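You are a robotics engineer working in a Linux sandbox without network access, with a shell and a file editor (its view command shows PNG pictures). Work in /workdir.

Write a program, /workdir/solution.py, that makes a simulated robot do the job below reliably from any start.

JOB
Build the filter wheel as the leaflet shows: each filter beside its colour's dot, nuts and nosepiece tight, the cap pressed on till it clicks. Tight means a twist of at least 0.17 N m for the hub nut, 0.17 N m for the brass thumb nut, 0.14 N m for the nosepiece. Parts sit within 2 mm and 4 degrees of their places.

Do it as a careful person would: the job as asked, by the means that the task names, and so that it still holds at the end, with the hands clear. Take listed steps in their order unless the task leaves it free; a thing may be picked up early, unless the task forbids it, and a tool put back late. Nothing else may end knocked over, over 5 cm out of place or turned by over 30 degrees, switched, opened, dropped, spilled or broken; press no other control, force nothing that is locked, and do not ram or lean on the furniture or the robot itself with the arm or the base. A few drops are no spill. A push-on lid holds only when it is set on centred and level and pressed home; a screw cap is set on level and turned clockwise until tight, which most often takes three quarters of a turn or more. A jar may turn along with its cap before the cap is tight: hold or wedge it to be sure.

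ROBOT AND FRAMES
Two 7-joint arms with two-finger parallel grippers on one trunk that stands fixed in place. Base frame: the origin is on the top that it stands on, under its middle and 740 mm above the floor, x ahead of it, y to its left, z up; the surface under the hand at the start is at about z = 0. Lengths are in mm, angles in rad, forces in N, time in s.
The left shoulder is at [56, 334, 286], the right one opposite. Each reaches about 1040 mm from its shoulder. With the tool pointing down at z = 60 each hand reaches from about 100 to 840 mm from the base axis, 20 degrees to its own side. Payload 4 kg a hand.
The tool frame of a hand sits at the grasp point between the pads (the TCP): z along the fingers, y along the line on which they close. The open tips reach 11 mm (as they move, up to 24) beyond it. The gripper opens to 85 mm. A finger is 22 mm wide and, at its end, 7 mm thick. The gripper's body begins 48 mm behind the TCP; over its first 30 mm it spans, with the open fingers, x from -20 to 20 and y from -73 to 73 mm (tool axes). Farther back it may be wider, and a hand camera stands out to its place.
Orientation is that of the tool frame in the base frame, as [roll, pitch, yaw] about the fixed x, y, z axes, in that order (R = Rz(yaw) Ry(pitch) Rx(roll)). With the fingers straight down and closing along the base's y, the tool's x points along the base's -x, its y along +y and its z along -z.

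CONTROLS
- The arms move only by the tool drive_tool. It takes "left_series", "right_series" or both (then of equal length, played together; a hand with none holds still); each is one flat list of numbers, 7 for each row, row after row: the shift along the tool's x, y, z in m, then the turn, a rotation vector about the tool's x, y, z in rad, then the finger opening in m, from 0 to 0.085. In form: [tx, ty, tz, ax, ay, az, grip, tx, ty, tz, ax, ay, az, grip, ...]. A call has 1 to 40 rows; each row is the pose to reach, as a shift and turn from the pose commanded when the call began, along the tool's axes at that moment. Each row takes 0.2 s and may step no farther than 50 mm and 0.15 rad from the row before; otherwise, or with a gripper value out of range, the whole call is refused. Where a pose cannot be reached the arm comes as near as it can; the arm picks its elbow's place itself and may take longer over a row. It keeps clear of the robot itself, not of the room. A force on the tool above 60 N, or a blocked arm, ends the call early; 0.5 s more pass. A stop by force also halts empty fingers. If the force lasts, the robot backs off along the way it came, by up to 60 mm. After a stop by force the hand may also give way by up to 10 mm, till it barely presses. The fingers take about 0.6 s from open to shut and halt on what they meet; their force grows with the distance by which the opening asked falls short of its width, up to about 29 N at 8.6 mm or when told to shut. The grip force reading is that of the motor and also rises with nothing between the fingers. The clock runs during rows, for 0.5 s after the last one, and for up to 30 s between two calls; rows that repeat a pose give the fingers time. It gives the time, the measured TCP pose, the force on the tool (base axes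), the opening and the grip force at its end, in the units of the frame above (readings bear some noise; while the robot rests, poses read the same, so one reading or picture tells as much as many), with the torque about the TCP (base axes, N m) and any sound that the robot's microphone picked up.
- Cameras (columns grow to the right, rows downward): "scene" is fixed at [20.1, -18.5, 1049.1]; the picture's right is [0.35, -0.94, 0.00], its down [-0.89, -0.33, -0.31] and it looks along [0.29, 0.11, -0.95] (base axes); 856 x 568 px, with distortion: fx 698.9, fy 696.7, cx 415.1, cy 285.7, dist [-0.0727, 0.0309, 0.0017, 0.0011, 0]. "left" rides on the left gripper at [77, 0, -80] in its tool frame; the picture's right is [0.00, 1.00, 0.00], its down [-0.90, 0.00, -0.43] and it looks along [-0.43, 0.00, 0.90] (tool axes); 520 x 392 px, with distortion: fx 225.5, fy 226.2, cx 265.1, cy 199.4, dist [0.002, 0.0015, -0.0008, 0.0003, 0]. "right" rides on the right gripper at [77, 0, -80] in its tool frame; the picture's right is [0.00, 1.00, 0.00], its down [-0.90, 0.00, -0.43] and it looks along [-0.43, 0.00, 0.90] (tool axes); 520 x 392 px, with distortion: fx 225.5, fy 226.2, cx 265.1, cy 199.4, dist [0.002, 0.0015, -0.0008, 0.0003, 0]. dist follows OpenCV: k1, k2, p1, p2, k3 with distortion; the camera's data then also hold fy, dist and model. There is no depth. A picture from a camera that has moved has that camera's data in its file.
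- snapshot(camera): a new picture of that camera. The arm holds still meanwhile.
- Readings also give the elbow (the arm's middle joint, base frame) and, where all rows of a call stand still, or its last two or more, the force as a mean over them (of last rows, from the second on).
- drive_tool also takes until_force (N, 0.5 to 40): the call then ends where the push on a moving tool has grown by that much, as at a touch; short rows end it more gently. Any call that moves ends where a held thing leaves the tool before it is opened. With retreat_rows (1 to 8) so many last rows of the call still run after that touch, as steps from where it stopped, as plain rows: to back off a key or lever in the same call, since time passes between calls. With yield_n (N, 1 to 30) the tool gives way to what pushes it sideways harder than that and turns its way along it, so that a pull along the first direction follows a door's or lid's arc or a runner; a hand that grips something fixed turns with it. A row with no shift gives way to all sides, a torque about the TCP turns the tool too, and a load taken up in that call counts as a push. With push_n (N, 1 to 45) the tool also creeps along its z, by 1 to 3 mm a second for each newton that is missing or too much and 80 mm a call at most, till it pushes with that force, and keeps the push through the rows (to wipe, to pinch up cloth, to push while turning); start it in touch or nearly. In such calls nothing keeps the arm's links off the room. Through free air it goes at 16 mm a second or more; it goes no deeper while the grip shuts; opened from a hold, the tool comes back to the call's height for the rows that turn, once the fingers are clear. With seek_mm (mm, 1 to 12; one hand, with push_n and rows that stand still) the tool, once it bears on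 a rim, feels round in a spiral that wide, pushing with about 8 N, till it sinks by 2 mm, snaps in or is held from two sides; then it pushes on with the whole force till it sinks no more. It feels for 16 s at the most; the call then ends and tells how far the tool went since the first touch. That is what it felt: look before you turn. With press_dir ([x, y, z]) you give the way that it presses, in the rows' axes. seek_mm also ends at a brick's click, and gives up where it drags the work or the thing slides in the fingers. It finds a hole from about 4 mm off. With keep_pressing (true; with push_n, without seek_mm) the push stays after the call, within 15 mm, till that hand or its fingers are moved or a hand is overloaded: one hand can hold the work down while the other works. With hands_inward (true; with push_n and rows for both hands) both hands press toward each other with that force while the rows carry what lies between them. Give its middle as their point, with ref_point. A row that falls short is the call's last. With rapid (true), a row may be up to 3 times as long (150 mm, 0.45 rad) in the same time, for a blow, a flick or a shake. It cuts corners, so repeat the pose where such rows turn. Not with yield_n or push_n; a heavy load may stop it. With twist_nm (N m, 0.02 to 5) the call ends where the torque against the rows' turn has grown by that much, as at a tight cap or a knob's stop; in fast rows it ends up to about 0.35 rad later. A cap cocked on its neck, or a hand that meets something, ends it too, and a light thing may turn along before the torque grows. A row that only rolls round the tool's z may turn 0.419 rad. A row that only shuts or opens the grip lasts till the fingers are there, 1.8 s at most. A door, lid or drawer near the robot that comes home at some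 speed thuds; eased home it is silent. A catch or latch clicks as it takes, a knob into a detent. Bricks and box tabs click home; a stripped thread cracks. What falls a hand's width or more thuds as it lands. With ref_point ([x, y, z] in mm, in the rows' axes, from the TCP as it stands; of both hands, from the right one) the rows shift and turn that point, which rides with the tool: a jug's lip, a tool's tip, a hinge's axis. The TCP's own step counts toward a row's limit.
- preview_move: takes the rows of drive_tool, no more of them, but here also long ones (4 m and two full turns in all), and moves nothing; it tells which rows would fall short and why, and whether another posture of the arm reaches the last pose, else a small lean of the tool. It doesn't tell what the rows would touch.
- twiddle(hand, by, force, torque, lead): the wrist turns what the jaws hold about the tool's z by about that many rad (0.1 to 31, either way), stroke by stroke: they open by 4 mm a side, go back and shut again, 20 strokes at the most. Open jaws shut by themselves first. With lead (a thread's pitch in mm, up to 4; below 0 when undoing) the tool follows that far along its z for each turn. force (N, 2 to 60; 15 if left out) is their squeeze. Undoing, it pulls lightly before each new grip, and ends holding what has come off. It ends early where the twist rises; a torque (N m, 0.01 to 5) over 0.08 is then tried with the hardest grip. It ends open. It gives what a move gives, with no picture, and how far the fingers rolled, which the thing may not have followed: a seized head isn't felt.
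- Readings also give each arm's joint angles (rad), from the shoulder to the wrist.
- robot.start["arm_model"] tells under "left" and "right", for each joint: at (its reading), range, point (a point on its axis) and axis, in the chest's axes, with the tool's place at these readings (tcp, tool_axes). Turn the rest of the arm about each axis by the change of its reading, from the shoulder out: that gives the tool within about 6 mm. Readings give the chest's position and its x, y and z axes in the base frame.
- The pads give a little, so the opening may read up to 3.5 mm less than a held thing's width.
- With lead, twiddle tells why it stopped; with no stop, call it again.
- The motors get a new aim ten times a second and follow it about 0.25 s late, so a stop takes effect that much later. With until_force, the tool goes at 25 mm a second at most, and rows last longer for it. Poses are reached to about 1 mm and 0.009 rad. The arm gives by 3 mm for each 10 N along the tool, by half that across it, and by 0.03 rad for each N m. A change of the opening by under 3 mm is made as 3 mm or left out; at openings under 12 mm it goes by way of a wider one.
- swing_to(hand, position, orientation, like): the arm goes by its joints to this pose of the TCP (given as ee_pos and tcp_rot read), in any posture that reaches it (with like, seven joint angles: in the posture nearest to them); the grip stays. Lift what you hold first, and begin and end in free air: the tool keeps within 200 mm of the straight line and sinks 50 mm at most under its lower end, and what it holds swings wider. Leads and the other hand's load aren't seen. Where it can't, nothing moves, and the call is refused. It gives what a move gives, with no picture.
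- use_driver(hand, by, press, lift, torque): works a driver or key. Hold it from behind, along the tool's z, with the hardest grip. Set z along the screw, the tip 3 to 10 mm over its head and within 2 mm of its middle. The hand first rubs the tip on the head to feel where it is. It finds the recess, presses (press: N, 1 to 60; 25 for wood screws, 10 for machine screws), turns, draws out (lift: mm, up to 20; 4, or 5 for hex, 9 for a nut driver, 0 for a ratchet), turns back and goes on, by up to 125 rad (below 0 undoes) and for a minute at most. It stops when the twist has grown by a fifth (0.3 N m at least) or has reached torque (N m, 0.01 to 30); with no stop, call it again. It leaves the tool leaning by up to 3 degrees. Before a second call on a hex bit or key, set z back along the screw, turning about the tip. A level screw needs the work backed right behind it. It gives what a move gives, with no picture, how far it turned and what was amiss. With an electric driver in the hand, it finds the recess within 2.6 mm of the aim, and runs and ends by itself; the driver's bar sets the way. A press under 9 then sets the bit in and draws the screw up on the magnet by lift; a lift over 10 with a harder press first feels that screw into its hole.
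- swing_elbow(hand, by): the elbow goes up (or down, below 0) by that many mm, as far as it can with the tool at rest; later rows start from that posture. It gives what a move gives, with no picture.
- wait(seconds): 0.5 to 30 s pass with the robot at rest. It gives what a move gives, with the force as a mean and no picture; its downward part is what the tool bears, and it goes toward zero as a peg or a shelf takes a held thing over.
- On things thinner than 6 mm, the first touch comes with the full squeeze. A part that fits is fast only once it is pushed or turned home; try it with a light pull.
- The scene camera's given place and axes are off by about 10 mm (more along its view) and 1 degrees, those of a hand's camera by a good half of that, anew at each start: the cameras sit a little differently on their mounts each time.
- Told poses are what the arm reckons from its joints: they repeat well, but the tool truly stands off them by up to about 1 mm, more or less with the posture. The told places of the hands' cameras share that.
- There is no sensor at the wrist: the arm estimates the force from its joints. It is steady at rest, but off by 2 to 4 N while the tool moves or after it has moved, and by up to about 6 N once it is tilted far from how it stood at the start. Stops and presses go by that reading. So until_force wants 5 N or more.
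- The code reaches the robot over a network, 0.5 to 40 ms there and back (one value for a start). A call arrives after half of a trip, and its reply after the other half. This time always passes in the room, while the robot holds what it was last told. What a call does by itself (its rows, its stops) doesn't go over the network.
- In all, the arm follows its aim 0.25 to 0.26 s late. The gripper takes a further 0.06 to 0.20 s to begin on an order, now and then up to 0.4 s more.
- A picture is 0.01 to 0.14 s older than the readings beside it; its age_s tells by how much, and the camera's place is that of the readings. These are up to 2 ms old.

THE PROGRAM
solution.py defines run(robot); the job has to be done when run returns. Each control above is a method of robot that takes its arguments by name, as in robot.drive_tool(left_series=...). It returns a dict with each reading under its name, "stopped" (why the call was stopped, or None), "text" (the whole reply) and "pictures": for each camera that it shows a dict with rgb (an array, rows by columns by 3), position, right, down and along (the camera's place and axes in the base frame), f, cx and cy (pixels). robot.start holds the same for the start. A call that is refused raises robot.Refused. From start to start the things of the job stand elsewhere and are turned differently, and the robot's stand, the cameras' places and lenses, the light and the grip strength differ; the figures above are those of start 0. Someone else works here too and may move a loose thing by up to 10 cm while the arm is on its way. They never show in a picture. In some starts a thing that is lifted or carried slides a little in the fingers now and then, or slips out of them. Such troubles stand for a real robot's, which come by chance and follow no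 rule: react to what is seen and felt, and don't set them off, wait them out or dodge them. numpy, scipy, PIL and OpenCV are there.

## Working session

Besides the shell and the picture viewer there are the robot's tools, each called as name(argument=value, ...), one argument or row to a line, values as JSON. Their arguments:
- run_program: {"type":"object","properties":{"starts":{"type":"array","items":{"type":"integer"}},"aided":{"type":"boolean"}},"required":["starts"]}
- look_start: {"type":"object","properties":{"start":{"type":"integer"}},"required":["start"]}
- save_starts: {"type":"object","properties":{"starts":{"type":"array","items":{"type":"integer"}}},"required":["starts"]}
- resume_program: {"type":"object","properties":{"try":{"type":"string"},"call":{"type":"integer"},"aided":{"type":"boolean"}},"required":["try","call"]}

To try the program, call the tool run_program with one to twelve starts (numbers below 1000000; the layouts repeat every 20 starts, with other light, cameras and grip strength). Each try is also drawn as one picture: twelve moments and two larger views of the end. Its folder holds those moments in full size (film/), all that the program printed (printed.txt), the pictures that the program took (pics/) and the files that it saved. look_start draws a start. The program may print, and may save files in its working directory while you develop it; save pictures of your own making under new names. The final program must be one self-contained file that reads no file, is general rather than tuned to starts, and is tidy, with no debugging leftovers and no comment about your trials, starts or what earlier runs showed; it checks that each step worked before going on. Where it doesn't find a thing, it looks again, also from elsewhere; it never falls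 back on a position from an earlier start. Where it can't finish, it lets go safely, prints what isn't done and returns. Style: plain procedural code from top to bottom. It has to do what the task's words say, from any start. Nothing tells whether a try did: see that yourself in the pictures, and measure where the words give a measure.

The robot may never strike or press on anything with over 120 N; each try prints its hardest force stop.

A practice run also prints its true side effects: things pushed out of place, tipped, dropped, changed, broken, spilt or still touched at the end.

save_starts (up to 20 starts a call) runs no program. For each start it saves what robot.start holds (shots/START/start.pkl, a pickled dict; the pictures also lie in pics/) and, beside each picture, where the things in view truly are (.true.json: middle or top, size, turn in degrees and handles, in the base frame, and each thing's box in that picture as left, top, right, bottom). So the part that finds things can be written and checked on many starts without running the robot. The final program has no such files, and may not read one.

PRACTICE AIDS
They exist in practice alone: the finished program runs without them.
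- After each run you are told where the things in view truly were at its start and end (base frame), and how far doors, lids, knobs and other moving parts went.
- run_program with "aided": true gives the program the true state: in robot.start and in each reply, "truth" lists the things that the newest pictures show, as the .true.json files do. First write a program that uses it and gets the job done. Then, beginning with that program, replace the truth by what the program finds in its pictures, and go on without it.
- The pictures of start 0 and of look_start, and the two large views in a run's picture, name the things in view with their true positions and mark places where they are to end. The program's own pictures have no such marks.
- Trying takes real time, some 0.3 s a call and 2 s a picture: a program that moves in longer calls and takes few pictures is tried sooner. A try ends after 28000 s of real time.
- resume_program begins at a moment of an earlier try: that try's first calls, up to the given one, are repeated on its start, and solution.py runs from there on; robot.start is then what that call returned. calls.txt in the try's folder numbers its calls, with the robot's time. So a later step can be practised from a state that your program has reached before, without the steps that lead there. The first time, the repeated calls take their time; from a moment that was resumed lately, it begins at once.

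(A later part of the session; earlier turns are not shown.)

```bash
cd /workdir; cat src/30_move.py src/40_see.py
```

```text
# ---------------------------------------------------------------- moving

def note(reply):
    readings.update(reply)
    if reply.get("heard"):
        sounds.append(str(reply["heard"]))
    return reply


def tool(hand):
    pose = frame(readings[hand + "_ee_pos"] + offset[hand])
    pose[:3, :3] = Rotation.from_euler("xyz", readings[hand + "_tcp_rot"]).as_matrix()
    return pose


def rows(hand, poses):
    back = np.linalg.inv(tool(hand))
    series = []
    for pose in poses:
        step = back @ pose
        series += [*(step[:3, 3] / 1000), *turn_of(step), opening[hand] / 1000]
    return {hand + "_series": [float(value) for value in series]}


def gripping(hand, width):
    return -4.5 < readings[hand + "_opening"] - width < 2


def drive(robot, hand, poses, **options):
    """Plays the poses; tells whether the call ran to its end."""
    stopped = note(robot.drive_tool(**rows(hand, poses), **options))["stopped"]
    if held[hand] and ("left the tool" in str(stopped) or not gripping(hand, GRIP[held[hand][0]][0])):
        raise Slipped
    return not stopped


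def straight(robot, hand, goal, step=32.0, **options):
    return drive(robot, hand, line(tool(hand), goal, step)[:39] + [goal], **options)


def rise(robot, hand, height, step=12.0, **options):
    return straight(robot, hand, shifted(tool(hand), (0, 0, height)), step, **options)


def set_fingers(robot, hand, width):
    opening[hand] = float(np.clip(width, 0, 85))
    drive(robot, hand, [tool(hand)] * 2)


def raise_elbow(robot, hand):
    """Rolling the wrist lets the elbow wander sideways; this brings it back over the arm's line."""
    pose = tool(hand)
    out = (pose[:3, 3] - WRIST_TO_TCP * pose[:3, 2] - SHOULDER[hand])[:2]
    elbow = (np.array(readings[hand + "_elbow"]) - SHOULDER[hand])[:2]
    if abs(out[0] * elbow[1] - out[1] * elbow[0]) > 70 * np.linalg.norm(out):
        note(robot.swing_elbow(hand=hand, by=150))


def swing(robot, hand, goal):
    """Goes to the goal by the joints, into the elbow-up posture."""
    try:
        note(robot.swing_to(hand=hand, position=goal[:3, 3].tolist(), like=arm_shape(hand, goal)[0].tolist(),
                            orientation=Rotation.from_matrix(goal[:3, :3]).as_euler("xyz").tolist()))
    except robot.Refused:
        return False
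    return is_at(hand, goal)


def is_at(hand, goal):
    error = np.linalg.inv(tool(hand)) @ goal
    return np.linalg.norm(error[:3, 3]) < 5 and np.linalg.norm(turn_of(error)) < 0.04


def travel(robot, hand, goal):
    """Takes the hand over the parts to the goal; tells whether it got there."""
    for _ in range(2):
        way = [tool(hand)]
        for pose in route(hand, way[0], goal):
            if not np.allclose(way[-1], pose, atol=1e-3):
                way.append(pose)
        way = way[1:] + [goal]
        while way:
            rolled = np.cumsum([abs(wrap(heading(b) - heading(a))) for a, b in zip([tool(hand)] + way, way)])
            count = min(int((rolled < 1.7).sum()) + 2, 38)
            leg, way = way[:count], way[count:]
            if not drive(robot, hand, leg) or not is_at(hand, leg[-1]):
                break
            raise_elbow(robot, hand)
        else:
            return True
        if headroom(hand, tool(hand)) < 5:
            swing(robot, hand, tool(hand))
    return False


def rest_pose(hand):
    """High up on the hand's own side, where the upper arm stands upright and out of the other's way."""
    return tool_down((290, 490, 340), 0.4) if hand == "left" else tool_down((340, -410, 340), 0.0)


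def park(robot, hand):
    return is_at(hand, rest_pose(hand)) or travel(robot, hand, rest_pose(hand))


def hover(robot, hand, goal, height=40.0):
    """Takes the hand at least this high over the goal, and back so far that its camera looks straight down on it."""
    above = shifted(goal, (0, 0, height if held[hand] else max(headroom(hand, goal), height)))
    for back in (60, 40, 20, 0):
        pose = shifted(above, -back * above[:3, 0] * (1, 1, 0))
        if in_reach(hand, pose) and clearance([pose], loaded_balls(hand), ROBOT_BULK) > 10:
            break
    if held[hand]:
        floor = max(lowest_pass(hand, way, obstacles()[len(ROBOT_BULK):]) for way in [pose] + line(pose, above, 10))
        pose[2, 3] = max(pose[2, 3], floor)
    return travel(robot, hand, pose)


def come_down(robot, hand, goal):
    """Moves level till the hand is over the goal, and then down to it."""
    above = shifted(goal, (0, 0, tool(hand)[2, 3] - goal[2, 3]))
    way = line(tool(hand), above, 25) + [above] + line(above, goal, 14)
    return drive(robot, hand, way + [goal]) and is_at(hand, goal)


# ---------------------------------------------------------------- what the parts look like

# The colour inside an edge less the colour outside it; EITHER takes any contrast.
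LIGHT, DARK, EITHER = np.ones(3) / 3, -np.ones(3) / 3, np.zeros(3)
# An edge shows while the cosine between its outward normal and the way to the camera lies in this range.
# Seen from well behind, an edge hides the shadow at its foot.
NEAR, FAR, WELL_BEHIND, ALL_ROUND = (0, 1), (-1, 0), (-1, -0.12), (-1, 1)
CHROMA = np.array([[1, -0.5, -0.5], [0, 0.866, -0.866]])


def tint(name):
    hue = np.radians(HUE[name][0])
    return np.array([np.cos(hue), np.sin(hue)]) @ CHROMA


def spoke(radius, degrees):
    return radius * np.cos(np.radians(degrees)), radius * np.sin(np.radians(degrees))


def circle(middle, z, radius, count, tone, side=ALL_ROUND, arc=(0, 360)):
    """Points on a round edge, as rows of x, y, z, the outward normal's x and y, side and tone."""
    x, y = spoke(1, arc[0] + (arc[1] - arc[0]) * (np.arange(count) + 0.5) / count)
    return np.c_[middle[0] + radius * x, middle[1] + radius * y, 0 * x + z, x, y, np.tile([*side, *tone], (count, 1))]


def segment(start, end, z, count, tone, side=ALL_ROUND):
    """The same for a straight edge with its outside on the right."""
    x, y = np.linspace(start, end, count).T
    along = np.subtract(end, start) / np.linalg.norm(np.subtract(end, start))
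    return np.c_[x, y, np.tile([z, along[1], -along[0], *side, *tone], (count, 1))]


AXIS, WINDOW, POSTS = (0, 0), (0, -40), ((72, 0), (-72, 0))
BASE_SIDES = [((-68, -68.1), (68, -68.1)), ((82.1, -54), (82.1, 54)),
              ((68, 68.1), (-68, 68.1)), ((-82.1, 54), (-82.1, -54))]
EDGES = {name: np.vstack(edges) for name, edges in {
    "base": [circle(WINDOW, 18, 14.1, 32, LIGHT), circle(WINDOW, 18, 11.9, 32, DARK), circle((0, 16), 18, 2.5, 10, LIGHT)]
    + [segment(*ends, 17.1, 24, DARK, WELL_BEHIND) for ends in BASE_SIDES],
    "carousel": [circle(AXIS, 6, 58, 72, LIGHT)]
    + [circle(spoke(40, angle), 6, 12.25, 20, DARK) for angle in FILTERS.values()]
    + [circle(spoke(18.8, angle), 6, 4.4, 10, tint(name)) for name, angle in FILTERS.items()],
    "keeper": [circle(AXIS, 3, 56, 72, DARK, FAR), circle(AXIS, 0, 56, 72, DARK, NEAR), circle((0, 7.45), 13, 2.2, 8, LIGHT)]
    + [circle(spoke(40, angle), z, 10.4, 20, LIGHT, side) for angle in FILTERS.values() for z, side in ((3, NEAR), (0, FAR))],
    "cover": [circle(AXIS, 28, 63, 90, tint("cover"), FAR), circle(AXIS, 0, 63, 90, tint("cover"), NEAR),
              circle(WINDOW, 33.5, 17.8, 36, -tint("cover"), NEAR), circle(WINDOW, 33.5, 17.8, 36, LIGHT, FAR),
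              circle(WINDOW, 33.5, 14.7, 36, DARK)]
    + [circle(post, 28, 9, 16, tint("cover"), FAR, (way - 85, way + 85)) for post, way in zip(POSTS, (0, 180))]
    + [circle(post, 28, 3.4, 12, -tint("cover"), NEAR) for post in POSTS],
    "hub nut": [circle(AXIS, 10.7, 10.5, 36, EITHER), circle(AXIS, 10.7, 3.5, 18, DARK)],
    "thumb nut": [circle(AXIS, 11.7, 10.5, 36, EITHER), circle(AXIS, 11.7, 3.5, 18, DARK)],
    "nosepiece": [circle(AXIS, 39.2, 15.8, 36, EITHER), circle(AXIS, 39.8, 11.9, 48, DARK)],
    "cap": [circle(AXIS, 13.3, 18.9, 54, tint("cap"))],
    **{name: [circle(AXIS, 15.8, 13.8, 48, tint(name))] for name in FILTERS},
}.items()}
# The ring by which a part is searched for (middle, z, radius), and the radius at which its colour is read.
RING = {"base": (WINDOW, 18, 13, 7), "carousel": (AXIS, 6, 58, 55), "keeper": (AXIS, 3, 56, 53),
        "cover": (AXIS, 28, 63, 59), "hub nut": (AXIS, 11, 11, 7), "thumb nut": (AXIS, 12, 11, 7),
        "nosepiece": (AXIS, 40, 13.5, 13.5), "cap": (AXIS, 14, 19, 15),
        **{name: (AXIS, 16.5, 14, 12) for name in FILTERS}}
# The marks that tell the six like turns of a disc apart: place and colour.
MARKS = {"carousel": [((*spoke(18.8, angle), 6), tint(name)) for name, angle in FILTERS.items()],
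         "keeper": [((0, 7.45, 13), LIGHT)]}
# The radii of the bores in the small parts' bottom and top faces.
BORES = {"hub nut": (3.5, 3.5), "thumb nut": (3.5, 3.5), "nosepiece": (11.9, 11.9), "cap": (16.2, 0),
         **{name: (9.7, 0) for name in FILTERS}}
KEYED = ("base", "carousel", "keeper", "cover")


# ---------------------------------------------------------------- pictures

def told_mount(hand, picture):
    camera = frame(picture["position"])
    camera[:3, :3] = Rotation.from_matrix(np.array([picture[key] for key in ("right", "down", "along")]).T).as_matrix()
    return np.linalg.inv(tool(hand)) @ camera


def look(robot, hand):
    """A picture from a hand's camera, with what is needed to measure in it."""
    picture = robot.snapshot(camera=hand)["pictures"][hand]
    image = cv2.GaussianBlur(picture["rgb"].astype(np.float32), (0, 0), 0.6)
    if hand not in mount:
        mount[hand] = told_mount(hand, picture)
        balance[hand] = 110 / np.median(image[:200, 100:-100], (0, 1))
    return {"hand": hand, "lens": picture, "image": image * balance[hand].astype(np.float32), "tool": tool(hand),
            "width": readings[hand + "_opening"], "held": held[hand]}


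def eye(view):
    return view["tool"] @ mount[view["hand"]]


def project(view, points):
    camera, lens = eye(view), view["lens"]
    local = (points - camera[:3, 3]) @ camera[:3, :3]
    depth = np.maximum(local[..., 2], 1.0)
    x, y = np.clip(local[..., 0] / depth, -2, 2), np.clip(local[..., 1] / depth, -2, 2)
    k1, k2, p1, p2 = lens["dist"][:4]
    square = x * x + y * y
    scale = 1 + square * (k1 + k2 * square)
    return np.stack([lens["cx"] + lens["f"] * (x * scale + 2 * p1 * x * y + p2 * (square + 2 * x * x)),
                     lens["cy"] + lens["fy"] * (y * scale + 2 * p2 * x * y + p1 * (square + 2 * y * y))], -1)


def sample(view, pixels):
    grid = pixels.astype(np.float32).reshape(len(pixels), -1, 2)
    colours = cv2.remap(view["image"], grid, None, cv2.INTER_CUBIC, borderMode=cv2.BORDER_REPLICATE)
    return colours.reshape(*pixels.shape[:-1], 3)


def in_picture(view, points):
    """Which points lie in the picture and not behind the gripper."""
    pixels = project(view, points)
    free = ((pixels > 4) & (pixels < np.array(view["image"].shape[1::-1]) - 5)).all(-1)
    back = np.linalg.inv(view["tool"])
    camera = apply(back, eye(view)[:3, 3])
    rays = apply(back, points) - camera
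    tip, half = tip_reach(view["width"]), view["width"] / 2
    boxes = [((-22, -75, -80), (22, 75, -44))]
    for sign in (1, -1):
        boxes += [((-12.5, sign * (half - 1), tip - 40), (12.5, sign * (half + 11), tip + 1.5)),
                  ((-16, sign * (half + 4), tip - 60), (16, sign * (half + 26), tip - 27)),
                  ((-21, sign * (half / 2 + 2), -50), (21, sign * (half / 2 + 52), tip - 42))]
    for corners in boxes:
        one, other = ((corner - camera) / (rays + 1e-9) for corner in corners)
        free &= np.minimum(one, other).max(-1) > np.minimum(np.maximum(one, other).min(-1), 1)
    return free


def hidden_by(name, pose, camera, points, own=False, margin=0.5):
    """Which points a part hides from the camera; its own edges are not hidden by the piece that they lie on."""
    back = np.linalg.inv(pose)
    points, camera = apply(back, points), apply(back, camera)
    rays = camera - points + 1e-6
    hidden = np.zeros(points.shape[:-1], bool)
    for x, y, radius, bottom, top in BULK[name]:
        low, high = np.sort([np.clip((z - points[..., 2]) / rays[..., 2], 0, 1) for z in (bottom, top)], 0)
        spokes = points[..., :2] - (x, y)
        nearest = np.clip(-(spokes * rays[..., :2]).sum(-1) / (rays[..., :2] ** 2).sum(-1), low, high)
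        crossed = np.linalg.norm(spokes + nearest[..., None] * rays[..., :2], axis=-1) < radius + margin
        crossed &= (high - low) * np.linalg.norm(rays, axis=-1) > 1.2
        hidden |= crossed & ~(own & (np.linalg.norm(spokes, axis=-1) < radius + 1))
    return hidden


def visible(view, name, pose, points):
    """Which points of a part show in the view, for all that is known to stand about."""
    camera = eye(view)[:3, 3]
    free = in_picture(view, points) & ~hidden_by(name, pose, camera, points, own=True)
    others = [(other, place) for other, place in scene() if apart(place, pose) < 170]
    if view["held"]:
        others.append((view["held"][0], view["tool"] @ view["held"][1]))
    for other, place in others:
        if other != name or np.linalg.norm(place[:3, 3] - pose[:3, 3]) > 30 and name == "thumb nut":
            free &= ~hidden_by(other, place, camera, points)
    return free


# ---------------------------------------------------------------- measuring a part by its edges

def pictured(view, points, tangents):
    """Where edge points lie in the picture, and the edge's normals there."""
    pixels = project(view, points)
    along = project(view, points + 0.1 * tangents) - pixels
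    return pixels, along[:, ::-1] * (-1, 1) / (np.linalg.norm(along, axis=1)[:, None] + 1e-9)


def edges_in(view, name, pose):
    """The edge points that show on a part which is the right way up: in space, in the picture, normals and tones."""
    model = EDGES[name]
    points = apply(pose, model[:, :3])
    normals = model[:, 3:5] @ pose[:3, :2].T
    rays = eye(view)[:3, 3] - points
    facing = (rays * normals).sum(1) / np.linalg.norm(rays, axis=1)
    shown = (model[:, 5] < facing) & (facing < model[:, 6]) & visible(view, name, pose, points)
    return points[shown], *pictured(view, points[shown], np.cross(pose[:3, 2], normals[shown])), model[shown, 7:]


def outline(name, pose, camera):
    """The outline of a round part, however it lies, and the bore in the face that shows: points, tangents and tones."""
    seen_from = apply(np.linalg.inv(pose), camera)
    distance, bearing = np.hypot(*seen_from[:2]), np.arctan2(seen_from[1], seen_from[0])
    angles = np.arange(30) * np.pi / 15
    edges = []
    for _, _, radius, bottom, top in BULK[name][~BULK[name][:, :2].any(1)]:
        side_shows = distance * np.cos(angles - bearing) > radius
        for z, way in ((bottom, -1), (top, 1)):
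            face_shows = way * (seen_from[2] - z) > 0
            edges += [(radius - 0.2, angle, z - 0.4 * way, way, 0, 0) for angle in angles[side_shows != face_shows]]
        if distance > 1.5 * radius:
            edges += [(radius, bearing + way * np.arccos(radius / distance), z, 0, -way, 0)
                      for way in (-1, 1) for z in np.arange(bottom + 1.5, top - 1, 2.5)]
    for radius, z, way in zip(BORES.get(name, ()), (0, height_of(name)), (-1, 1)):
        if radius and way * (seen_from[2] - z) > 0.3 * distance:
            edges += [(radius, angle, z, way, 0, 1) for angle in angles[::1 if radius > 5 else 2]]
    radius, angle, z, around, along, bore = np.array(edges).T
    points = apply(pose, np.c_[radius * np.cos(angle), radius * np.sin(angle), z])
    tangents = np.c_[-around * np.sin(angle), around * np.cos(angle), along] @ pose[:3, :3].T
    shown = ~hidden_by(name, pose, camera, points, margin=-0.7)
    return points[shown], tangents[shown], np.outer(bore, DARK)[shown]


def outline_in(view, name, pose):
    points, tangents, tones = outline(name, pose, eye(view)[:3, 3])
    shown = visible(view, name, pose, points)
    return points[shown], *pictured(view, points[shown], tangents[shown]), tones[shown]


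def find_edges(view, pixels, across, tones, reach):
    """How far along its normal each point finds its edge, and how clear that edge is (0 to 1)."""
    steps = np.arange(-reach - 1, reach + 1.01, 0.5)
    spots = pixels[:, None] + steps[:, None] * across[:, None]
    aside = 0.7 * across[:, None, ::-1] * (1, -1)
    profiles = (sample(view, spots + aside) + sample(view, spots - aside)) / 2
    drops = profiles[:, :-2] - profiles[:, 2:]
    contrast = np.where(tones.any(1)[:, None], (drops * tones[:, None]).sum(2), np.linalg.norm(drops, axis=2) / 1.73)
    before, middle, after = contrast[:, :-2], contrast[:, 1:-1], contrast[:, 2:]
    peaks = np.where((middle >= before) & (middle >= after), middle, 0) * (1 - 0.5 * (steps[2:-2] / reach) ** 2)
    best = np.arange(len(pixels)), peaks.argmax(1)
    bend = np.minimum(before[best] - 2 * middle[best] + after[best], -1e-6)
    offsets = steps[2:-2][best[1]] + np.clip(0.25 * (before[best] - after[best]) / bend, -0.25, 0.25)
    return offsets, np.clip((peaks[best] - 2) / 8, 0, 1)


def motions(pivot, points):
    """How the points move for a shift along, and a turn about, each axis of the pivot (a turn of 1 is 0.01 rad)."""
    axes = pivot[:3, :3].T
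    return np.array([np.broadcast_to(axis, points.shape) for axis in axes]
                    + [0.01 * np.cross(axis, points - pivot[:3, 3]) for axis in axes])


def fit(name, pose, views, free="xy", reaches=(5, 3, 2, 1.5), edges=edges_in, calibrate=False):
    """Moves the part's pose till its edges lie on those in the views; gives it with the share that do.

    free names what may change: the place (x, y, z), the tilt (a, b) and, of a keyed part, the turn.
    With calibrate, the mount of the views' camera is fitted too. Bright faces look a little larger
    than they are; that swell is one more unknown, so that it is not taken for nearness.
    """
    loose = np.array([axis in free for axis in "xyzab"] + [name in KEYED] + [calibrate] * 6)
    damping = np.diag([0.03] * loose.sum() + [6.0])
    for reach in reaches:
        slopes, offsets, clearness = [], [], []
        for view in views:
            points, pixels, across, tones = edges(view, name, pose)
            if len(points) >= 8:
                moves = np.concatenate([motions(pose, points), -motions(eye(view), points)])[loose]
                shifts = ((project(view, points + 0.01 * moves) - pixels) * across).sum(2).T / 0.01
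                slopes.append(np.c_[shifts, np.where(tones.sum(1) < -0.5, -1, 1)])
                found = find_edges(view, pixels, across, tones, reach)
                offsets.append(found[0])
                clearness.append(found[1])
        if not slopes:
            return pose, 0.0
        slopes, offsets, clearness = np.vstack(slopes), np.concatenate(offsets), np.concatenate(clearness)
        misses, change = offsets, np.zeros(12)
        for softness in (reach, reach / 2, reach / 4, reach / 4):
            weighted = slopes.T * clearness / (1 + (misses / softness) ** 2)
            solution = np.linalg.solve(weighted @ slopes + damping, weighted @ offsets)
            solution[-1] = np.clip(solution[-1], -0.6, 0.6)
            misses, change[loose] = offsets - slopes @ solution, solution[:-1]
        pose = pose @ frame(change[:3], 0.01 * change[3:6])
        if calibrate:
            mount[views[0]["hand"]] = mount[views[0]["hand"]] @ frame(change[6:9], 0.01 * change[9:])
    return pose, float((clearness * (np.abs(misses) < 0.9)).sum() / (len(misses) + 4))


# ---------------------------------------------------------------- finding parts

def ring_places(name, views, corners):
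    """The places between two corners of the table where the views show most of the part's ring."""
    _, z, radius, _ = RING[name]
    cell, margin = 1.5, radius + 6
    x, y = np.meshgrid(*(np.arange(low - margin, high + margin, cell) for low, high in zip(*corners)))
    points = np.stack([x, y, 0 * x + z], -1)
    grain, seen = np.zeros(x.shape, complex), np.zeros(x.shape)
    for view in views:
        camera = eye(view)[:3, 3]
        near = np.hypot(x - camera[0], y - camera[1]) < 1.2 * camera[2]
        if near.any():
            part = np.ix_(near.any(1), near.any(0))
            weight = near[part] & in_picture(view, points[part])
            if view["held"]:
                weight &= ~hidden_by(view["held"][0], view["tool"] @ view["held"][1], camera, points[part])
            flat = sample(view, project(view, points[part]))
            slope = (cv2.Sobel(flat, -1, 1, 0) + 1j * cv2.Sobel(flat, -1, 0, 1)) / 8
            grain[part] += weight * (slope ** 2).mean(2) / ((np.abs(slope) ** 2).mean(2) + 12)
            seen[part] += weight
    span = np.arange(-int(margin / cell), int(margin / cell) + 1) * cell
    spokes = span[None] + 1j * span[:, None] + 1e-9
    band = np.exp(-0.5 * ((np.abs(spokes) - radius) / 1.2) ** 2)
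    band /= band.sum()
    kernel = band * (spokes / np.abs(spokes)) ** 2
    score = cv2.filter2D(grain.real, -1, kernel.real) + cv2.filter2D(grain.imag, -1, kernel.imag)
    score /= cv2.filter2D(seen, -1, band) + 0.4
    peaks = np.argwhere((score == cv2.dilate(score, np.ones((13, 13)))) & (score > 0.1))
    return [points[row, column, :2] for row, column in sorted(peaks, key=lambda peak: -score[tuple(peak)])[:40]]


def colours_at(name, pose, views, points):
    points = apply(pose, points)
    return np.vstack([sample(view, project(view, points))[visible(view, name, pose, points)] for view in views])


def has_colour(name, place, views):
    """Whether the ring at this place has the part's colour, or none if the part is grey."""
    middle, z, _, radius = RING[name]
    pose = upright(*(place - middle))
    colours = colours_at(name, pose, views, circle(middle, z, radius, 24, EITHER)[:, :3])
    if len(colours) < 6:
        return False
    chroma = colours @ CHROMA.T / (colours.mean(1)[:, None] + 20)
    strong = np.linalg.norm(chroma, axis=1) > 0.2
    if name not in HUE:
        return strong.mean() < 0.25
    hue, leeway = HUE[name]
    misses = wrap(np.arctan2(chroma[:, 1], chroma[:, 0]) - np.radians(hue))
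    return strong.mean() > 0.3 and abs(np.median(misses[strong])) < np.radians(leeway)


def recognise(name, place, views, free):
    """The part's pose if its ring lies at this place, and the share of its edges that the views bear out."""
    turns = np.radians(np.arange(0, 60 if name in MARKS else 360, 10)) if name in KEYED else [0]
    poses = [upright(*place, 0, turn) @ np.linalg.inv(upright(*RING[name][0])) for turn in turns]
    reaches = (7, 3, 1.5) if name in KEYED else (3, 2, 1.5)
    pose, share = max((fit(name, pose, views, free, reaches) for pose in poses), key=lambda result: result[1])
    if name in MARKS:
        poses = [pose @ upright(0, 0, 0, turn) for turn in np.arange(6) * np.pi / 3]
        pose = max(poses, key=lambda pose: marks_match(name, pose, views))
        pose, share = fit(name, pose, views, free, (2, 1.5))
    return pose, share


def marks_match(name, pose, views):
    return sum((colours_at(name, pose, views, np.array([point])) @ tone).sum() for point, tone in MARKS[name])


def find(name, views, corners=TABLE, free="xy"):
    """The poses at which the views show such a part, with their scores, the best first."""
    places = [place for place in ring_places(name, views, corners) if has_colour(name, place, views)]
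    found = [recognise(name, place, views, free) for place in places[:2 if name in KEYED else 8]]
    return sorted(found, key=lambda result: -result[1])
```

```bash
cd /workdir; cat src/50_know.py
```

```text
# ---------------------------------------------------------------- keeping track of the parts

def add_thing(name, pose):
    things.append({"name": name, "pose": pose, "lost": False, "failed": []})


def forget(thing):
    things[:] = [other for other in things if other is not thing]


def known(name):
    return [thing for thing in things if thing["name"] == name and not thing["lost"]]


def pose_of(name):
    return next(pose for other, pose in scene() if other == name)


def missing():
    """The names of the parts that are neither on the base, nor in a hand, nor known on the table."""
    names = [thing["name"] for thing in things if not thing["lost"]] + [name for name, _ in fitted]
    names += [load[0] for load in held.values() if load]
    return [name for name in BULK if names.count(name) < (2 if name == "thumb nut" else 1)]


def overlaps(name, pose):
    own = bulk_of(name, pose)
    others = np.vstack([ROBOT_BULK] + [bulk_of(thing["name"], thing["pose"]) for thing in things if not thing["lost"]])
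    gaps = np.linalg.norm(own[:, None, :2] - others[:, :2], axis=2) - own[:, None, 2] - others[:, 2]
    return gaps[:, others[:, 3] < 10].min() < -8


def discover(views, corners=TABLE):
    """Searches the views for the missing parts, the large ones first."""
    for name in sorted(missing(), key=lambda name: -BULK[name][0][2]):
        stale = [thing for thing in things if thing["name"] == name and thing["lost"]]
        for thing in stale:
            forget(thing)
        for pose, score in find(name, views, corners):
            if score > 0.6 and name in missing() and not overlaps(name, pose):
                add_thing(name, pose)
                stale = sorted(stale, key=lambda thing: apart(thing["pose"], pose))[1:]
                dbg("found", name, pz(pose), score)
        things.extend(stale)


def refresh(view):
    """Checks that the loose parts in plain view still stand where they did, and searches for those that do not."""
    camera = eye(view)
    for thing in things:
        name, pose = thing["name"], thing["pose"]
        if name != "base" and not thing["lost"] and apart(pose, camera) < 0.9 * camera[2, 3]:
            rim = apply(pose, circle(RING[name][0], RING[name][1], RING[name][2] + 2, 24, EITHER)[:, :3])
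            if visible(view, name, pose, rim).mean() > 0.8:
                now, share = fit(name, pose, [view], "xy", (7, 4, 2, 1.5))
                if share < 0.4:
                    thing["lost"] = True
                    dbg("lost", name, pz(pose), share)
                elif apart(now, pose) > 3:
                    thing["pose"] = now
    if missing():
        discover([view], (camera[:2, 3] - camera[2, 3] * 1.2, camera[:2, 3] + camera[2, 3] * 1.2))


def scan(robot, hand, x):
    """Pictures along a line across the hand's side of the table."""
    poses = [tool_down((x, SIDE[hand] * y, 200), -SIDE[hand] * np.pi / 2) for y in (380, 240, 100, -40)]
    return [look(robot, hand) for pose in poses if in_reach(hand, pose) and travel(robot, hand, pose)]


def calibrate(robot, hand):
    """Finds the base and learns from it how the hand's camera sits on its mount; gives the pictures taken."""
    views = []
    for x in (330, 450, 240):
        views += scan(robot, hand, x)
        found = [result for view in views for result in find("base", [view], free="xyz") if result[1] > 0.6]
        if found:
            break
    else:
        return None
    pose = max(found, key=lambda result: result[1])[0]
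    base = upright(*pose[:2, 3], 0, heading(pose))
    out = base[:2, 3] - SHOULDER[hand][:2]
    close = []
    for roll, back, z in ((-1.5, 10, 105), (0, 50, 105), (0, 0, 190), (1.5, 10, 105)):
        goal = tool_down((*base[:2, 3], z), np.arctan2(out[1], out[0]) + SIDE[hand] * roll) @ frame((-back, 0, 0))
        if travel(robot, hand, goal if in_reach(hand, goal) else shifted(goal, (*(60 * out / np.linalg.norm(out)), 0))):
            close.append(look(robot, hand))
    base, share = fit("base", base, close, "xy", (14, 10, 6, 4, 2, 1.5), calibrate=True)
    base, _ = fit("base", base, close + views, "xy", (4, 3, 2, 2), calibrate=True)
    dbg("calibrated", hand, pz(base), share, _, mount[hand][:3, 3])
    if share < 0.6 or len(close) < 3:
        return None
    if known("base"):
        offset[hand] = pose_of("base")[:3, 3] - base[:3, 3]
        return [{**view, "tool": shifted(view["tool"], offset[hand])} for view in views]
    add_thing("base", base)
    return views


def look_round(robot, hand, place):
    """Searches the table round a place, from above."""
    out = place[:2, 3] - SHOULDER[hand][:2]
    span, bearing = np.linalg.norm(out), np.arctan2(out[1], out[0])
    views = []
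    for roll in (0, 1.2, -1.2):
        middle = SHOULDER[hand][:2] + out / span * np.clip(span, 270, 620)
        goal = tool_down((max(middle[0], 170), np.clip(middle[1], -420, 520), 190), bearing + roll)
        if in_reach(hand, goal) and travel(robot, hand, goal):
            views.append(look(robot, hand))
            refresh(views[-1])
            if len(views) > 1:
                discover(views, (place[:2, 3] - 220, place[:2, 3] + 220))
        if not missing():
            break


def search(robot, name):
    """Looks for a part round where it was last seen, and then all over the table."""
    for thing in [thing for thing in things if thing["name"] == name and thing["lost"]]:
        hand = "left" if thing["pose"][1, 3] > 0 else "right"
        park(robot, OTHER[hand])
        look_round(robot, hand, thing["pose"])
    for x in (330, 450, 240):
        for hand in HANDS:
            if not known(name):
                park(robot, OTHER[hand])
                views = scan(robot, hand, x)
                for view in views:
                    refresh(view)
                discover(views)
    return bool(known(name))
```

```bash
cd /workdir; cat src/60_work.py; cat dev/rec.py dev/fast.py dev/dropA.py dev/lib.py
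```

```text
# ---------------------------------------------------------------- taking and setting down

def settled_fit(name, pose, views):
    """Fits a part in views from two sides, which also tell a little of its height."""
    found, _ = fit(name, pose, views, "xyz", (5, 3, 2, 1.5))
    dbg("   z", name, pz(found)[:3], pose[2, 3])
    return fit(name, shifted(pose, (0, 0, np.clip(0.5 * (found[2, 3] - pose[2, 3]), -0.6, 0.6))), views, "xy", (4, 2, 1.5))


def pick(robot, hand, thing, yaw, lean):
    """Takes a thing; tells whether it is in the hand."""
    name = thing["name"]
    width, tips = GRIP[name]
    opening[hand] = width + WIDER
    thing["failed"].append((hand, yaw))
    if not hover(robot, hand, grasp_pose(name, thing["pose"], yaw, lean)):
        return False
    views = [look(robot, hand)]
    pose, share = fit(name, thing["pose"], views, "xy", (8, 5, 3, 1.5))
    dbg(" look1", pz(pose), share)
    thing["lost"] = share < 0.33
    refresh(views[0])
    goal = grasp_pose(name, pose, yaw, lean)
    if thing["lost"] or clearance([shifted(goal, (0, 0, up)) for up in (0, 20)], loaded_balls(hand), obstacles(thing)) < 1:
        return False
    if not come_down(robot, hand, shifted(goal, (0, 0, height_of(name) - tips + 6))):
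        return False
    views.append(look(robot, hand))
    if fit(name, pose, views[1:], "xy", (4, 2, 1.5))[1] < 0.3:
        thing["lost"] = True
        dbg(" lost at look2")
        return False
    thing["pose"], share = pose, share = settled_fit(name, pose, views)
    dbg(" look2", pz(pose), share)
    goal = grasp_pose(name, pose, yaw, lean)
    for _ in range(2):
        if straight(robot, hand, goal, 5, until_force=10):
            break
    if tool(hand)[2, 3] > goal[2, 3] + 2:
        return False
    grasp = np.linalg.inv(tool(hand)) @ pose
    grasp = frame((0, -grasp[1, 3], 0)) @ grasp
    set_fingers(robot, hand, 0)
    if not gripping(hand, width):
        set_fingers(robot, hand, width + WIDER)
        return False
    held[hand] = name, grasp
    forget(thing)
    view = look(robot, hand)
    seen, share = fit(name, view["tool"] @ grasp, [view], "xy", (3, 2, 1.5))
    sighting[hand] = np.linalg.inv(view["tool"]) @ seen
    dbg(" shut", name, readings[hand + "_opening"], readings[hand + "_gripper_force"], grasp[:3, 3], sighting[hand][:3, 3] - grasp[:3, 3], share)
    if name in KEYED:
        held[hand] = name, sighting[hand]
    rise(robot, hand, 15, 8)
    return True


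def has_slid(view):
    """Whether the part in the hand has shifted since it was taken."""
    hand, name = view["hand"], view["held"][0]
    before = view["tool"] @ sighting[hand]
    now, share = fit(name, before, [view], "xy", (6, 3, 2, 1.5))
    dbg("   in hand", pz(np.linalg.inv(before) @ now), share, view["width"])
    return apart(before, now) > 1 or abs(wrap(heading(now) - heading(before))) > 0.012


def load(hand):
    return tool(hand) @ held[hand][1]


def carrying(hand, pose, yaw):
    """The tool's pose that has the held part stand at pose; a round part is turned to suit the tool's yaw."""
    goal = pose @ np.linalg.inv(held[hand][1])
    if yaw is None:
        return goal
    return pose @ upright(0, 0, 0, yaw - heading(goal)) @ np.linalg.inv(held[hand][1])


def let_go(robot, hand):
    name = held[hand][0]
    held[hand] = None
    set_fingers(robot, hand, GRIP[name][0] + LOOSER)


def give_up(robot, hand):
    """Takes note that the part which was in this hand has fallen somewhere under it."""
    add_thing(held[hand][0], upright(*load(hand)[:2, 3]))
    things[-1]["lost"] = True
    dbg(" SLIPPED", held[hand][0], pz(load(hand)))
    let_go(robot, hand)


def lower(robot, hand):
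    """Lowers the held part till it stands, and lets go of it."""
    for _ in range(2):
        rise(robot, hand, -load(hand)[2, 3] - 8, 2 + load(hand)[2, 3] / 30, until_force=8)
        if load(hand)[2, 3] < 5:
            break
    name, pose = held[hand][0], load(hand)
    dbg(" set down", pz(pose))
    let_go(robot, hand)
    add_thing(name, upright(*pose[:2, 3], pose[2, 3] * (pose[2, 3] > 8), heading(pose)))
    rise(robot, hand, 20)


def set_aside(robot, hand, wishes=()):
    """Stands the held part on the table: as wished (spot and tool's yaw) if it can, else on the nearest free spot."""
    name, bulk, options = held[hand][0], obstacles(), list(wishes)
    for spot in free_spots(name, load(hand)):
        out = spot[:2, 3] - SHOULDER[hand][:2]
        yaws = np.arctan2(out[1], out[0]) + np.radians(np.arange(-90, 91, 30))
        cost, yaw = min((grasp_cost(hand, carrying(hand, spot, yaw), GRIP[name][0] + WIDER, bulk), yaw) for yaw in yaws)
        if cost < 4:
            options.append((spot, yaw))
        if len(options) == 3:
            break
    for spot, yaw in options:
        if travel(robot, hand, shifted(carrying(hand, spot, yaw), (0, 0, 14))):
            break
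    lower(robot, hand)


# ---------------------------------------------------------------- fitting

def seat_of(step):
    _, onto, place = step
    return pose_of(onto) @ upright(*place)


def update(name, pose):
    """Takes note of the measured pose of the base, or of a part on it."""
    if name == "base":
        known("base")[0]["pose"] = pose
    else:
        fitted[:] = [(other, np.linalg.inv(pose_of("base")) @ pose if other == name else place) for other, place in fitted]


def aim(robot, hand, step, yaw):
    """Brings the held part just over its seat, measured afresh; gives that seat, or None if something is amiss."""
    name, onto, _ = step
    yaw, height = None if name in KEYED else yaw, ENTRY[name][0] + 4
    if not hover(robot, hand, carrying(hand, seat_of(step), yaw), height):
        return None
    views = [look(robot, hand)]
    pose, share = fit(onto, pose_of(onto), views, "xy", (8, 5, 3, 1.5))
    dbg(" ref1", onto, pz(pose), share)
    if has_slid(views[0]) or share < 0.4:
        return None
    update(onto, pose)
    if not come_down(robot, hand, shifted(carrying(hand, seat_of(step), yaw), (0, 0, height))):
        return None
    views.append(look(robot, hand))
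    pose, share = settled_fit(onto, pose, views)
    dbg(" ref2", onto, pz(pose), share)
    return None if has_slid(views[1]) or share < 0.4 else pose @ upright(*step[2])


def line_up(robot, hand, seat, height):
    """Nudges the held part over the seat; the joints stick a little, so that takes a few goes."""
    for _ in range(4):
        miss = seat[:3, 3] + (0, 0, height) - load(hand)[:3, 3]
        if np.linalg.norm(miss[:2]) < 0.4 and abs(miss[2]) < 1:
            break
        drive(robot, hand, [shifted(tool(hand), miss * (0.8, 0.8, 1))] * 2)
    dbg("   lined up", _, pz(np.linalg.inv(seat) @ load(hand)))


def insert(robot, hand, seat):
    """Lowers the held part onto its mate, feeling for the way in if it meets a rim; tells whether it went in."""
    entry, rest = ENTRY[held[hand][0]]
    line_up(robot, hand, seat, entry + 2)
    for attempt in range(4):
        height = load(hand)[2, 3] - seat[2, 3]
        if attempt < 2:
            rise(robot, hand, rest - height - 6, 1.5, until_force=8 + 4 * attempt)
        else:
            drive(robot, hand, [tool(hand)] * 2, push_n=10, seek_mm=2 * attempt - 1)
        dbg(" down", attempt, pz(np.linalg.inv(seat) @ load(hand)), readings[hand + "_wrist_force"])
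        if load(hand)[2, 3] - seat[2, 3] < rest + min(0.4 * (entry - rest), 2.5):
            return True
    return False


def screw_home(robot, hand, seat):
    """Turns the held part down its thread till the twist has twice in a row risen to what is asked.

    A good margin over the twist that is due is asked first, and less where the fingers slip before that.
    """
    name = held[hand][0]
    grasp, height = held[hand][1], load(hand)[2, 3] - seat[2, 3]
    held[hand], stops, margin = None, 0, 0.09
    for _ in range(16):
        reply = note(robot.twiddle(hand=hand, by=2 * np.pi, force=60, torque=TIGHT[name] + margin,
                                   lead=PITCH if height > 0.5 else 0.1))
        opening[hand] = GRIP[name][0] + 10
        rolled, stopped = float(reply["fingers rolled"]), "twist" in str(reply["stopped"])
        stops = stops * (rolled < 1.5) + 1 if stopped else 0
        if height == 0 and not stopped:
            margin -= 0.02
        height = max(height - PITCH * rolled / (2 * np.pi), 0)
        dbg(" twiddled", pz(np.linalg.inv(seat) @ tool(hand) @ grasp), height, stops, margin)
        if stops == 2 or margin < 0:
            break
        straight(robot, hand, grasp_pose(name, shifted(seat, (0, 0, height)), heading(tool(hand))))
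    return stops == 2


def press_home(robot, hand, seat):
    """Presses on the cap with shut fingers till it clicks."""
    top = seat[:3, 3] + (0, 0, height_of("cap") + ENTRY["cap"][1])
    above = tool_down(top + (0, 0, tip_reach(0) + 7), heading(tool(hand)))
    straight(robot, hand, above, 10)
    set_fingers(robot, hand, 0)
    rise(robot, hand, -14, 1.5, until_force=6)
    for force in (15, 25, 35, 45):
        if clicked():
            break
        drive(robot, hand, [tool(hand)] * 8, push_n=force)
        dbg(" pressed", force, tool(hand)[:3, 3] - top - (0, 0, tip_reach(0)), readings[hand + "_wrist_force"])
    rise(robot, hand, 25)
    return clicked()


def clicked():
    """Whether the cap has snapped on, and not popped off since."""
    news = [sound for sound in sounds if "snap" in sound or "click" in sound or "pop" in sound]
    return bool(news) and "pop" not in news[-1]


def inspect(robot, hand, step, seat):
    """Backs the empty hand off and measures the part; gives its pose, and how far that is off its place."""
    name, onto, place = step
    above = grasp_pose(name, seat, heading(tool(hand)))
    straight(robot, hand, shifted(above, (0, 0, 35)), 12)
    views = [look(robot, hand)]
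    hover(robot, hand, above, 60)
    views.append(look(robot, hand))
    pose, share = fit(name, seat, views, "xyz", (6, 4, 2, 1.5))
    error = np.linalg.inv(seat) @ pose
    dbg(" placed", name, pz(error), share)
    return pose, share > 0.15 and np.abs(error[:3, 3]).max() < 3.5 and abs(heading(error)) < 0.045


def attempt(robot, step):
    """One go at a step; tells whether the part is on, or gives None where another go may help."""
    name = step[0]
    if not known(name) and not search(robot, name):
        return False
    choices = [(*plan(thing, seat_of(step)), thing) for thing in known(name)]
    (cost, hand, lean, take, give), spot, thing = min(choices, key=lambda choice: choice[0][0])
    dbg("=====", name, hand, cost, "lean", lean, "twist", twist(hand, grasp_pose(name, thing["pose"], take, lean)), "spot", None if spot is None else spot[:2, 3])
    if not np.isfinite(cost):
        return False
    park(robot, OTHER[hand])
    if not pick(robot, hand, thing, take, lean):
        return None
    if spot is not None:
        return set_aside(robot, hand, [(spot, give)])
    seat = aim(robot, hand, step, give)
    sounds.clear()
    if seat is None or not insert(robot, hand, seat):
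        dbg(" AMISS")
        return set_aside(robot, hand)
    if name in TIGHT:
        home = screw_home(robot, hand, seat)
    else:
        let_go(robot, hand)
        home = name != "cap" or press_home(robot, hand, seat)
    pose, in_place = inspect(robot, hand, step, seat)
    if name in TIGHT or home and in_place:
        fitted.append((name, np.linalg.inv(pose_of("base")) @ seat))
        return home and in_place
    dbg(" !! not in place")
    add_thing(name, pose)
    return None


def do_step(robot, step):
    """Fits one part; tells whether it is on."""
    for _ in range(12):
        try:
            done = attempt(robot, step)
        except Slipped:
            give_up(robot, "left" if held["left"] else "right")
        else:
            if done is not None:
                return done
    return False


def run(robot):
    note(robot.start)
    views = []
    for hand in HANDS:
        swing(robot, hand, rest_pose(hand))
    for hand in HANDS:
        views += calibrate(robot, hand)
        park(robot, hand)
    discover(views)
    for name in missing():
        search(robot, name)
    for step in STEPS:
        keep()
        if not do_step(robot, step):
            print("Not done:", step[0])
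            break
    for hand in HANDS:
        park(robot, hand)


# ======== development wrapper (not part of the final program) ========
_out = open('debug.txt', 'w')
_print = print
def print(*a):
    _print(*a, file=_out, flush=True)
    if str(a[0]).startswith(('Not', 'cpu')): _print(*a)
import pickle as _pk, time as _tm, traceback as _tb
_run = run
_log = []
class _Rec:
    def __init__(s, r): s.r = r; s.start = r.start; s.Refused = r.Refused; s._keep('start', {}, r.start)
    def _keep(s, n, kw, rep):
        d = dict(rep)
        d['pictures'] = {c: {**p, 'rgb': cv2.imencode('.png', p['rgb'])[1]} for c, p in rep.get('pictures', {}).items()}
        _log.append((n, kw, d))
    def __getattr__(s, n):
        def f(**kw):
            try: rep = getattr(s.r, n)(**kw)
            except s.Refused as e:
                print('   REFUSED', n, e); _log.append((n, kw, 'refused ' + str(e))); raise
            s._keep(n, kw, rep)
            t = [l for l in rep['text'].split('\n') if not l.startswith(('left_', 'right_', 'chest', 'time_s', 'left joints', 'right joints', 'truth', 'head pan'))]
            t = [l.replace('the force on the tool changed by as much as was asked; the commanded pose now lies on the row\'s line, as far along as the tool got', 'force') for l in t]
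            if (t or rep['stopped']) and n not in ('snapshot',) and not (n == 'swing_elbow' and not rep['stopped']): print('   #%d %s t=%s' % (len(_log) - 1, n, rep.get('time_s')), ' | '.join(t)[:400])
            return rep
        return f
def dbg(*a):
    print('[%d]' % (len(_log) - 1), *[np.round(x, 2) if isinstance(x, (np.ndarray, float)) else x for x in a])
def run(robot):
    np.set_printoptions(precision=2, suppress=True, linewidth=170)
    t0 = _tm.process_time()
    try: _run(_Rec(robot))
    finally:
        _pk.dump(_log, open('log.pkl', 'wb')); print('cpu', round(_tm.process_time() - t0, 1))
def pz(p): return np.r_[p[:3,3],np.degrees(turn_of(upright(0,0,0,-heading(p))@p)[:2]),np.degrees(heading(p))]
_states={}
def keep():
    _states[len(_log)-1]=_pk.dumps(dict(readings={k:v for k,v in readings.items() if k!='pictures'},opening=opening,offset=offset,mount=mount,balance=balance,held=held,sighting=sighting,things=things,fitted=fitted))
    _pk.dump(_states,open('states.pkl','wb')); dbg('state kept')
def restore(b):
    import base64
    for k,v in _pk.loads(base64.b64decode(b)).items():
        g=globals()[k]
        if isinstance(g,dict): g.update(v)
        else: g[:]=v
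# development only: no screwing, no pressing
STEPS[:] = [s for s in STEPS if s[0] != "hub nut"]
def screw_home(robot, hand, seat):
    let_go(robot, hand); return True
def press_home(robot, hand, seat): return True
STEPS[-1] = ("cap", "nosepiece", (0, 0, 28.5, 0))
STEPS[-2] = ("nosepiece", "cover", (0, -40, 31.5, 0))
ENTRY["nosepiece"] = (3, 0.5)
_inspect = inspect
def inspect(robot, hand, step, seat):
    return _inspect(robot, hand, step, shifted(seat, (0, 0, 5.5 * (step[0] == "thumb nut"))))
# development only: lets parts go near the base and records how they land
TN={'base':'drive base','carousel':'filter carousel','keeper':'black keeper plate','cover':'red wheel cover','thumb nut':'brass thumb nut','cap':'yellow dust cap'}
_drive=drive; _X={'armed':False}
def drive(robot,hand,poses,**o):
    if _X['armed'] and held[hand] and not o:
        near=[k for k,p in enumerate(poses) if apart(p@held[hand][1],pose_of('base'))<120 and (p@held[hand][1])[2,3]>20]
        hit=[k for k in near if _X['rng'].random()<0.16]
        if hit:
            k=hit[0];poses=(poses+[poses[-1]]*3)[:k+3];s=rows(hand,poses)
            for j in range(k,len(poses)): s[hand+'_series'][7*j+6]=(GRIP[held[hand][0]][0]+12)/1000
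            note(robot.drive_tool(**s));_X['armed']=False;_X['at']=pz(np.linalg.inv(pose_of('base'))@poses[k]@held[hand][1])[:3]
            raise Slipped
    return _drive(robot,hand,poses,**o)
def sample_views(robot,hand,place,name):
    out=place[:2,3]-SHOULDER[hand][:2];b=np.arctan2(out[1],out[0])
    for roll in (0,1.4,-1.4):
        g=tool_down((*place[:2,3],140),b+roll)@frame((-30,0,0))
        if in_reach(hand,g) and travel(robot,hand,g): look(robot,hand)
    T=[t for t in _log[-1][2].get('truth',[]) if t['name']==TN.get(name,name)]
    T.sort(key=lambda t:np.hypot(*(np.array(t['centre'][:2])-place[:2,3])))
    return T
def run(robot):
    note(robot.start);views=[]
    _X['rng']=rng=np.random.default_rng(int(abs(readings['left_ee_pos'][0]*1000+readings['right_ee_pos'][1]*77+robot.start['pictures']['scene']['rgb'].sum()))%2**31)
    for hand in HANDS: swing(robot,hand,rest_pose(hand))
    for hand in HANDS: views+=calibrate(robot,hand);park(robot,hand)
    discover(views)
    first=rng.choice(FIRST)
    for i,step in enumerate(STEPS):
        name=step[0]
        for k in range(8):
            _X['armed']=i>=first and k<2;keep()
            try: done=attempt(robot,step)
            except Slipped:
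                hand='left' if held['left'] else 'right';place=load(hand);give_up(robot,hand);keep()
                T=sample_views(robot,hand,place,name)
                T=[t for t in T if not(name=='thumb nut' and t['tilt']<3 and t['centre'][2]>50)]
                t=T[0] if T else None
                dbg('SAMPLE',name,'from',_X.get('at'),'to',t and (apply(np.linalg.inv(pose_of('base')),np.array(t['centre'])).round(),t['tilt']))
                if t is None or t['tilt']>4 or t['centre'][2]>height_of(name)/2+3:
                    if name in ('carousel','keeper','cover','nosepiece'): return
                    forget(things[-1]);fitted.append((name,np.linalg.inv(pose_of('base'))@seat_of(step)))
                    if t is not None and t['centre'][2]>22 and (name not in FILTERS or _X.setdefault('n',[]).append(1) or len(_X['n'])>2): return
                    break
            else:
                if done is not None: break
FIRST=[0,1,1,7,8,9,9,11,12]
exec(open('/workdir/dev/off.py').read())
def dbg(*a): print(*a)
def state(run,i):
    S=pickle.load(open(f'/workdir/runs/{run}/states.pkl','rb'))
    k=max(j for j in S if j<=i)
    for n,v in pickle.loads(S[k]).items():
        g=globals()[n]
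        if isinstance(g,dict): g.update(v)
        else: g[:]=v
def view_at(L,i):
    for n,kw,r in L[:i]:
        if isinstance(r,dict) and n!='snapshot': readings.update(r)
    return view_of(L[i][1]['camera'],L[i][2])
def draw(v,items,fx=1.6):
    im=np.clip(v['lens']['rgb']*balance[v['hand']]*1.3,0,255).astype(np.uint8);im=cv2.resize(im,None,fx=fx,fy=fx,interpolation=cv2.INTER_CUBIC)
    for n,p in items:
        for q in edges_in(v,n,p)[1]: cv2.circle(im,tuple(int(a) for a in (q+0.5)*fx),1,(0,255,255),-1)
    return im
import re
TN={'base':'drive base','carousel':'filter carousel','keeper':'black keeper plate','cover':'red wheel cover','thumb nut':'brass thumb nut','cap':'yellow dust cap'}
def samples(pat):
    S=[]
    for d in sorted(glob.glob('/workdir/runs/%s*'%pat)):
        run=os.path.basename(d);L=None;last=0
        for l in open(d+'/debug.txt'):
            if 'state kept' in l: last=int(re.match(r'\[(\d+)',l).group(1))
            m=re.match(r'\[(\d+)\] SAMPLE (.*?) from',l)
            if m:
                L=L or load_log(run);i=int(m.group(1));S.append((run,L,last,i,m.group(2)))
    return S
def setup(s):
    run,L,a,b,name=s;state(run,a)
    V=[view_at(L,i) for i in range(a,b+1) if L[i][0]=='snapshot']
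    place=things[-1]['pose'];T=[]
    for i in range(a+1,min(b+6,len(L))):
        if isinstance(L[i][2],dict): T+=[t for t in L[i][2].get('truth') or [] if t['name']==TN.get(name,name)]
    T=[t for t in T if np.hypot(*(np.array(t['centre'][:2])-place[:2,3]))<150 and not(name=='thumb nut' and t['tilt']<3 and 56<t['centre'][2]<60)]
    return V,place,(T[0] if T else None)
def crop(v,p,half=34,size=200):
    c=project(v,np.array([p],float))[0];d=np.linalg.norm(eye(v)[:3,3]-p);h=half*225/d*1.1;s=size/(2*h)
    M=np.array([[s,0,size/2-s*c[0]],[0,s,size/2-s*c[1]]])
    return cv2.warpAffine(np.clip(v['lens']['rgb']*balance[v['hand']]*1.3,0,255).astype(np.uint8),M,(size,size),flags=cv2.INTER_CUBIC),M
import os
```

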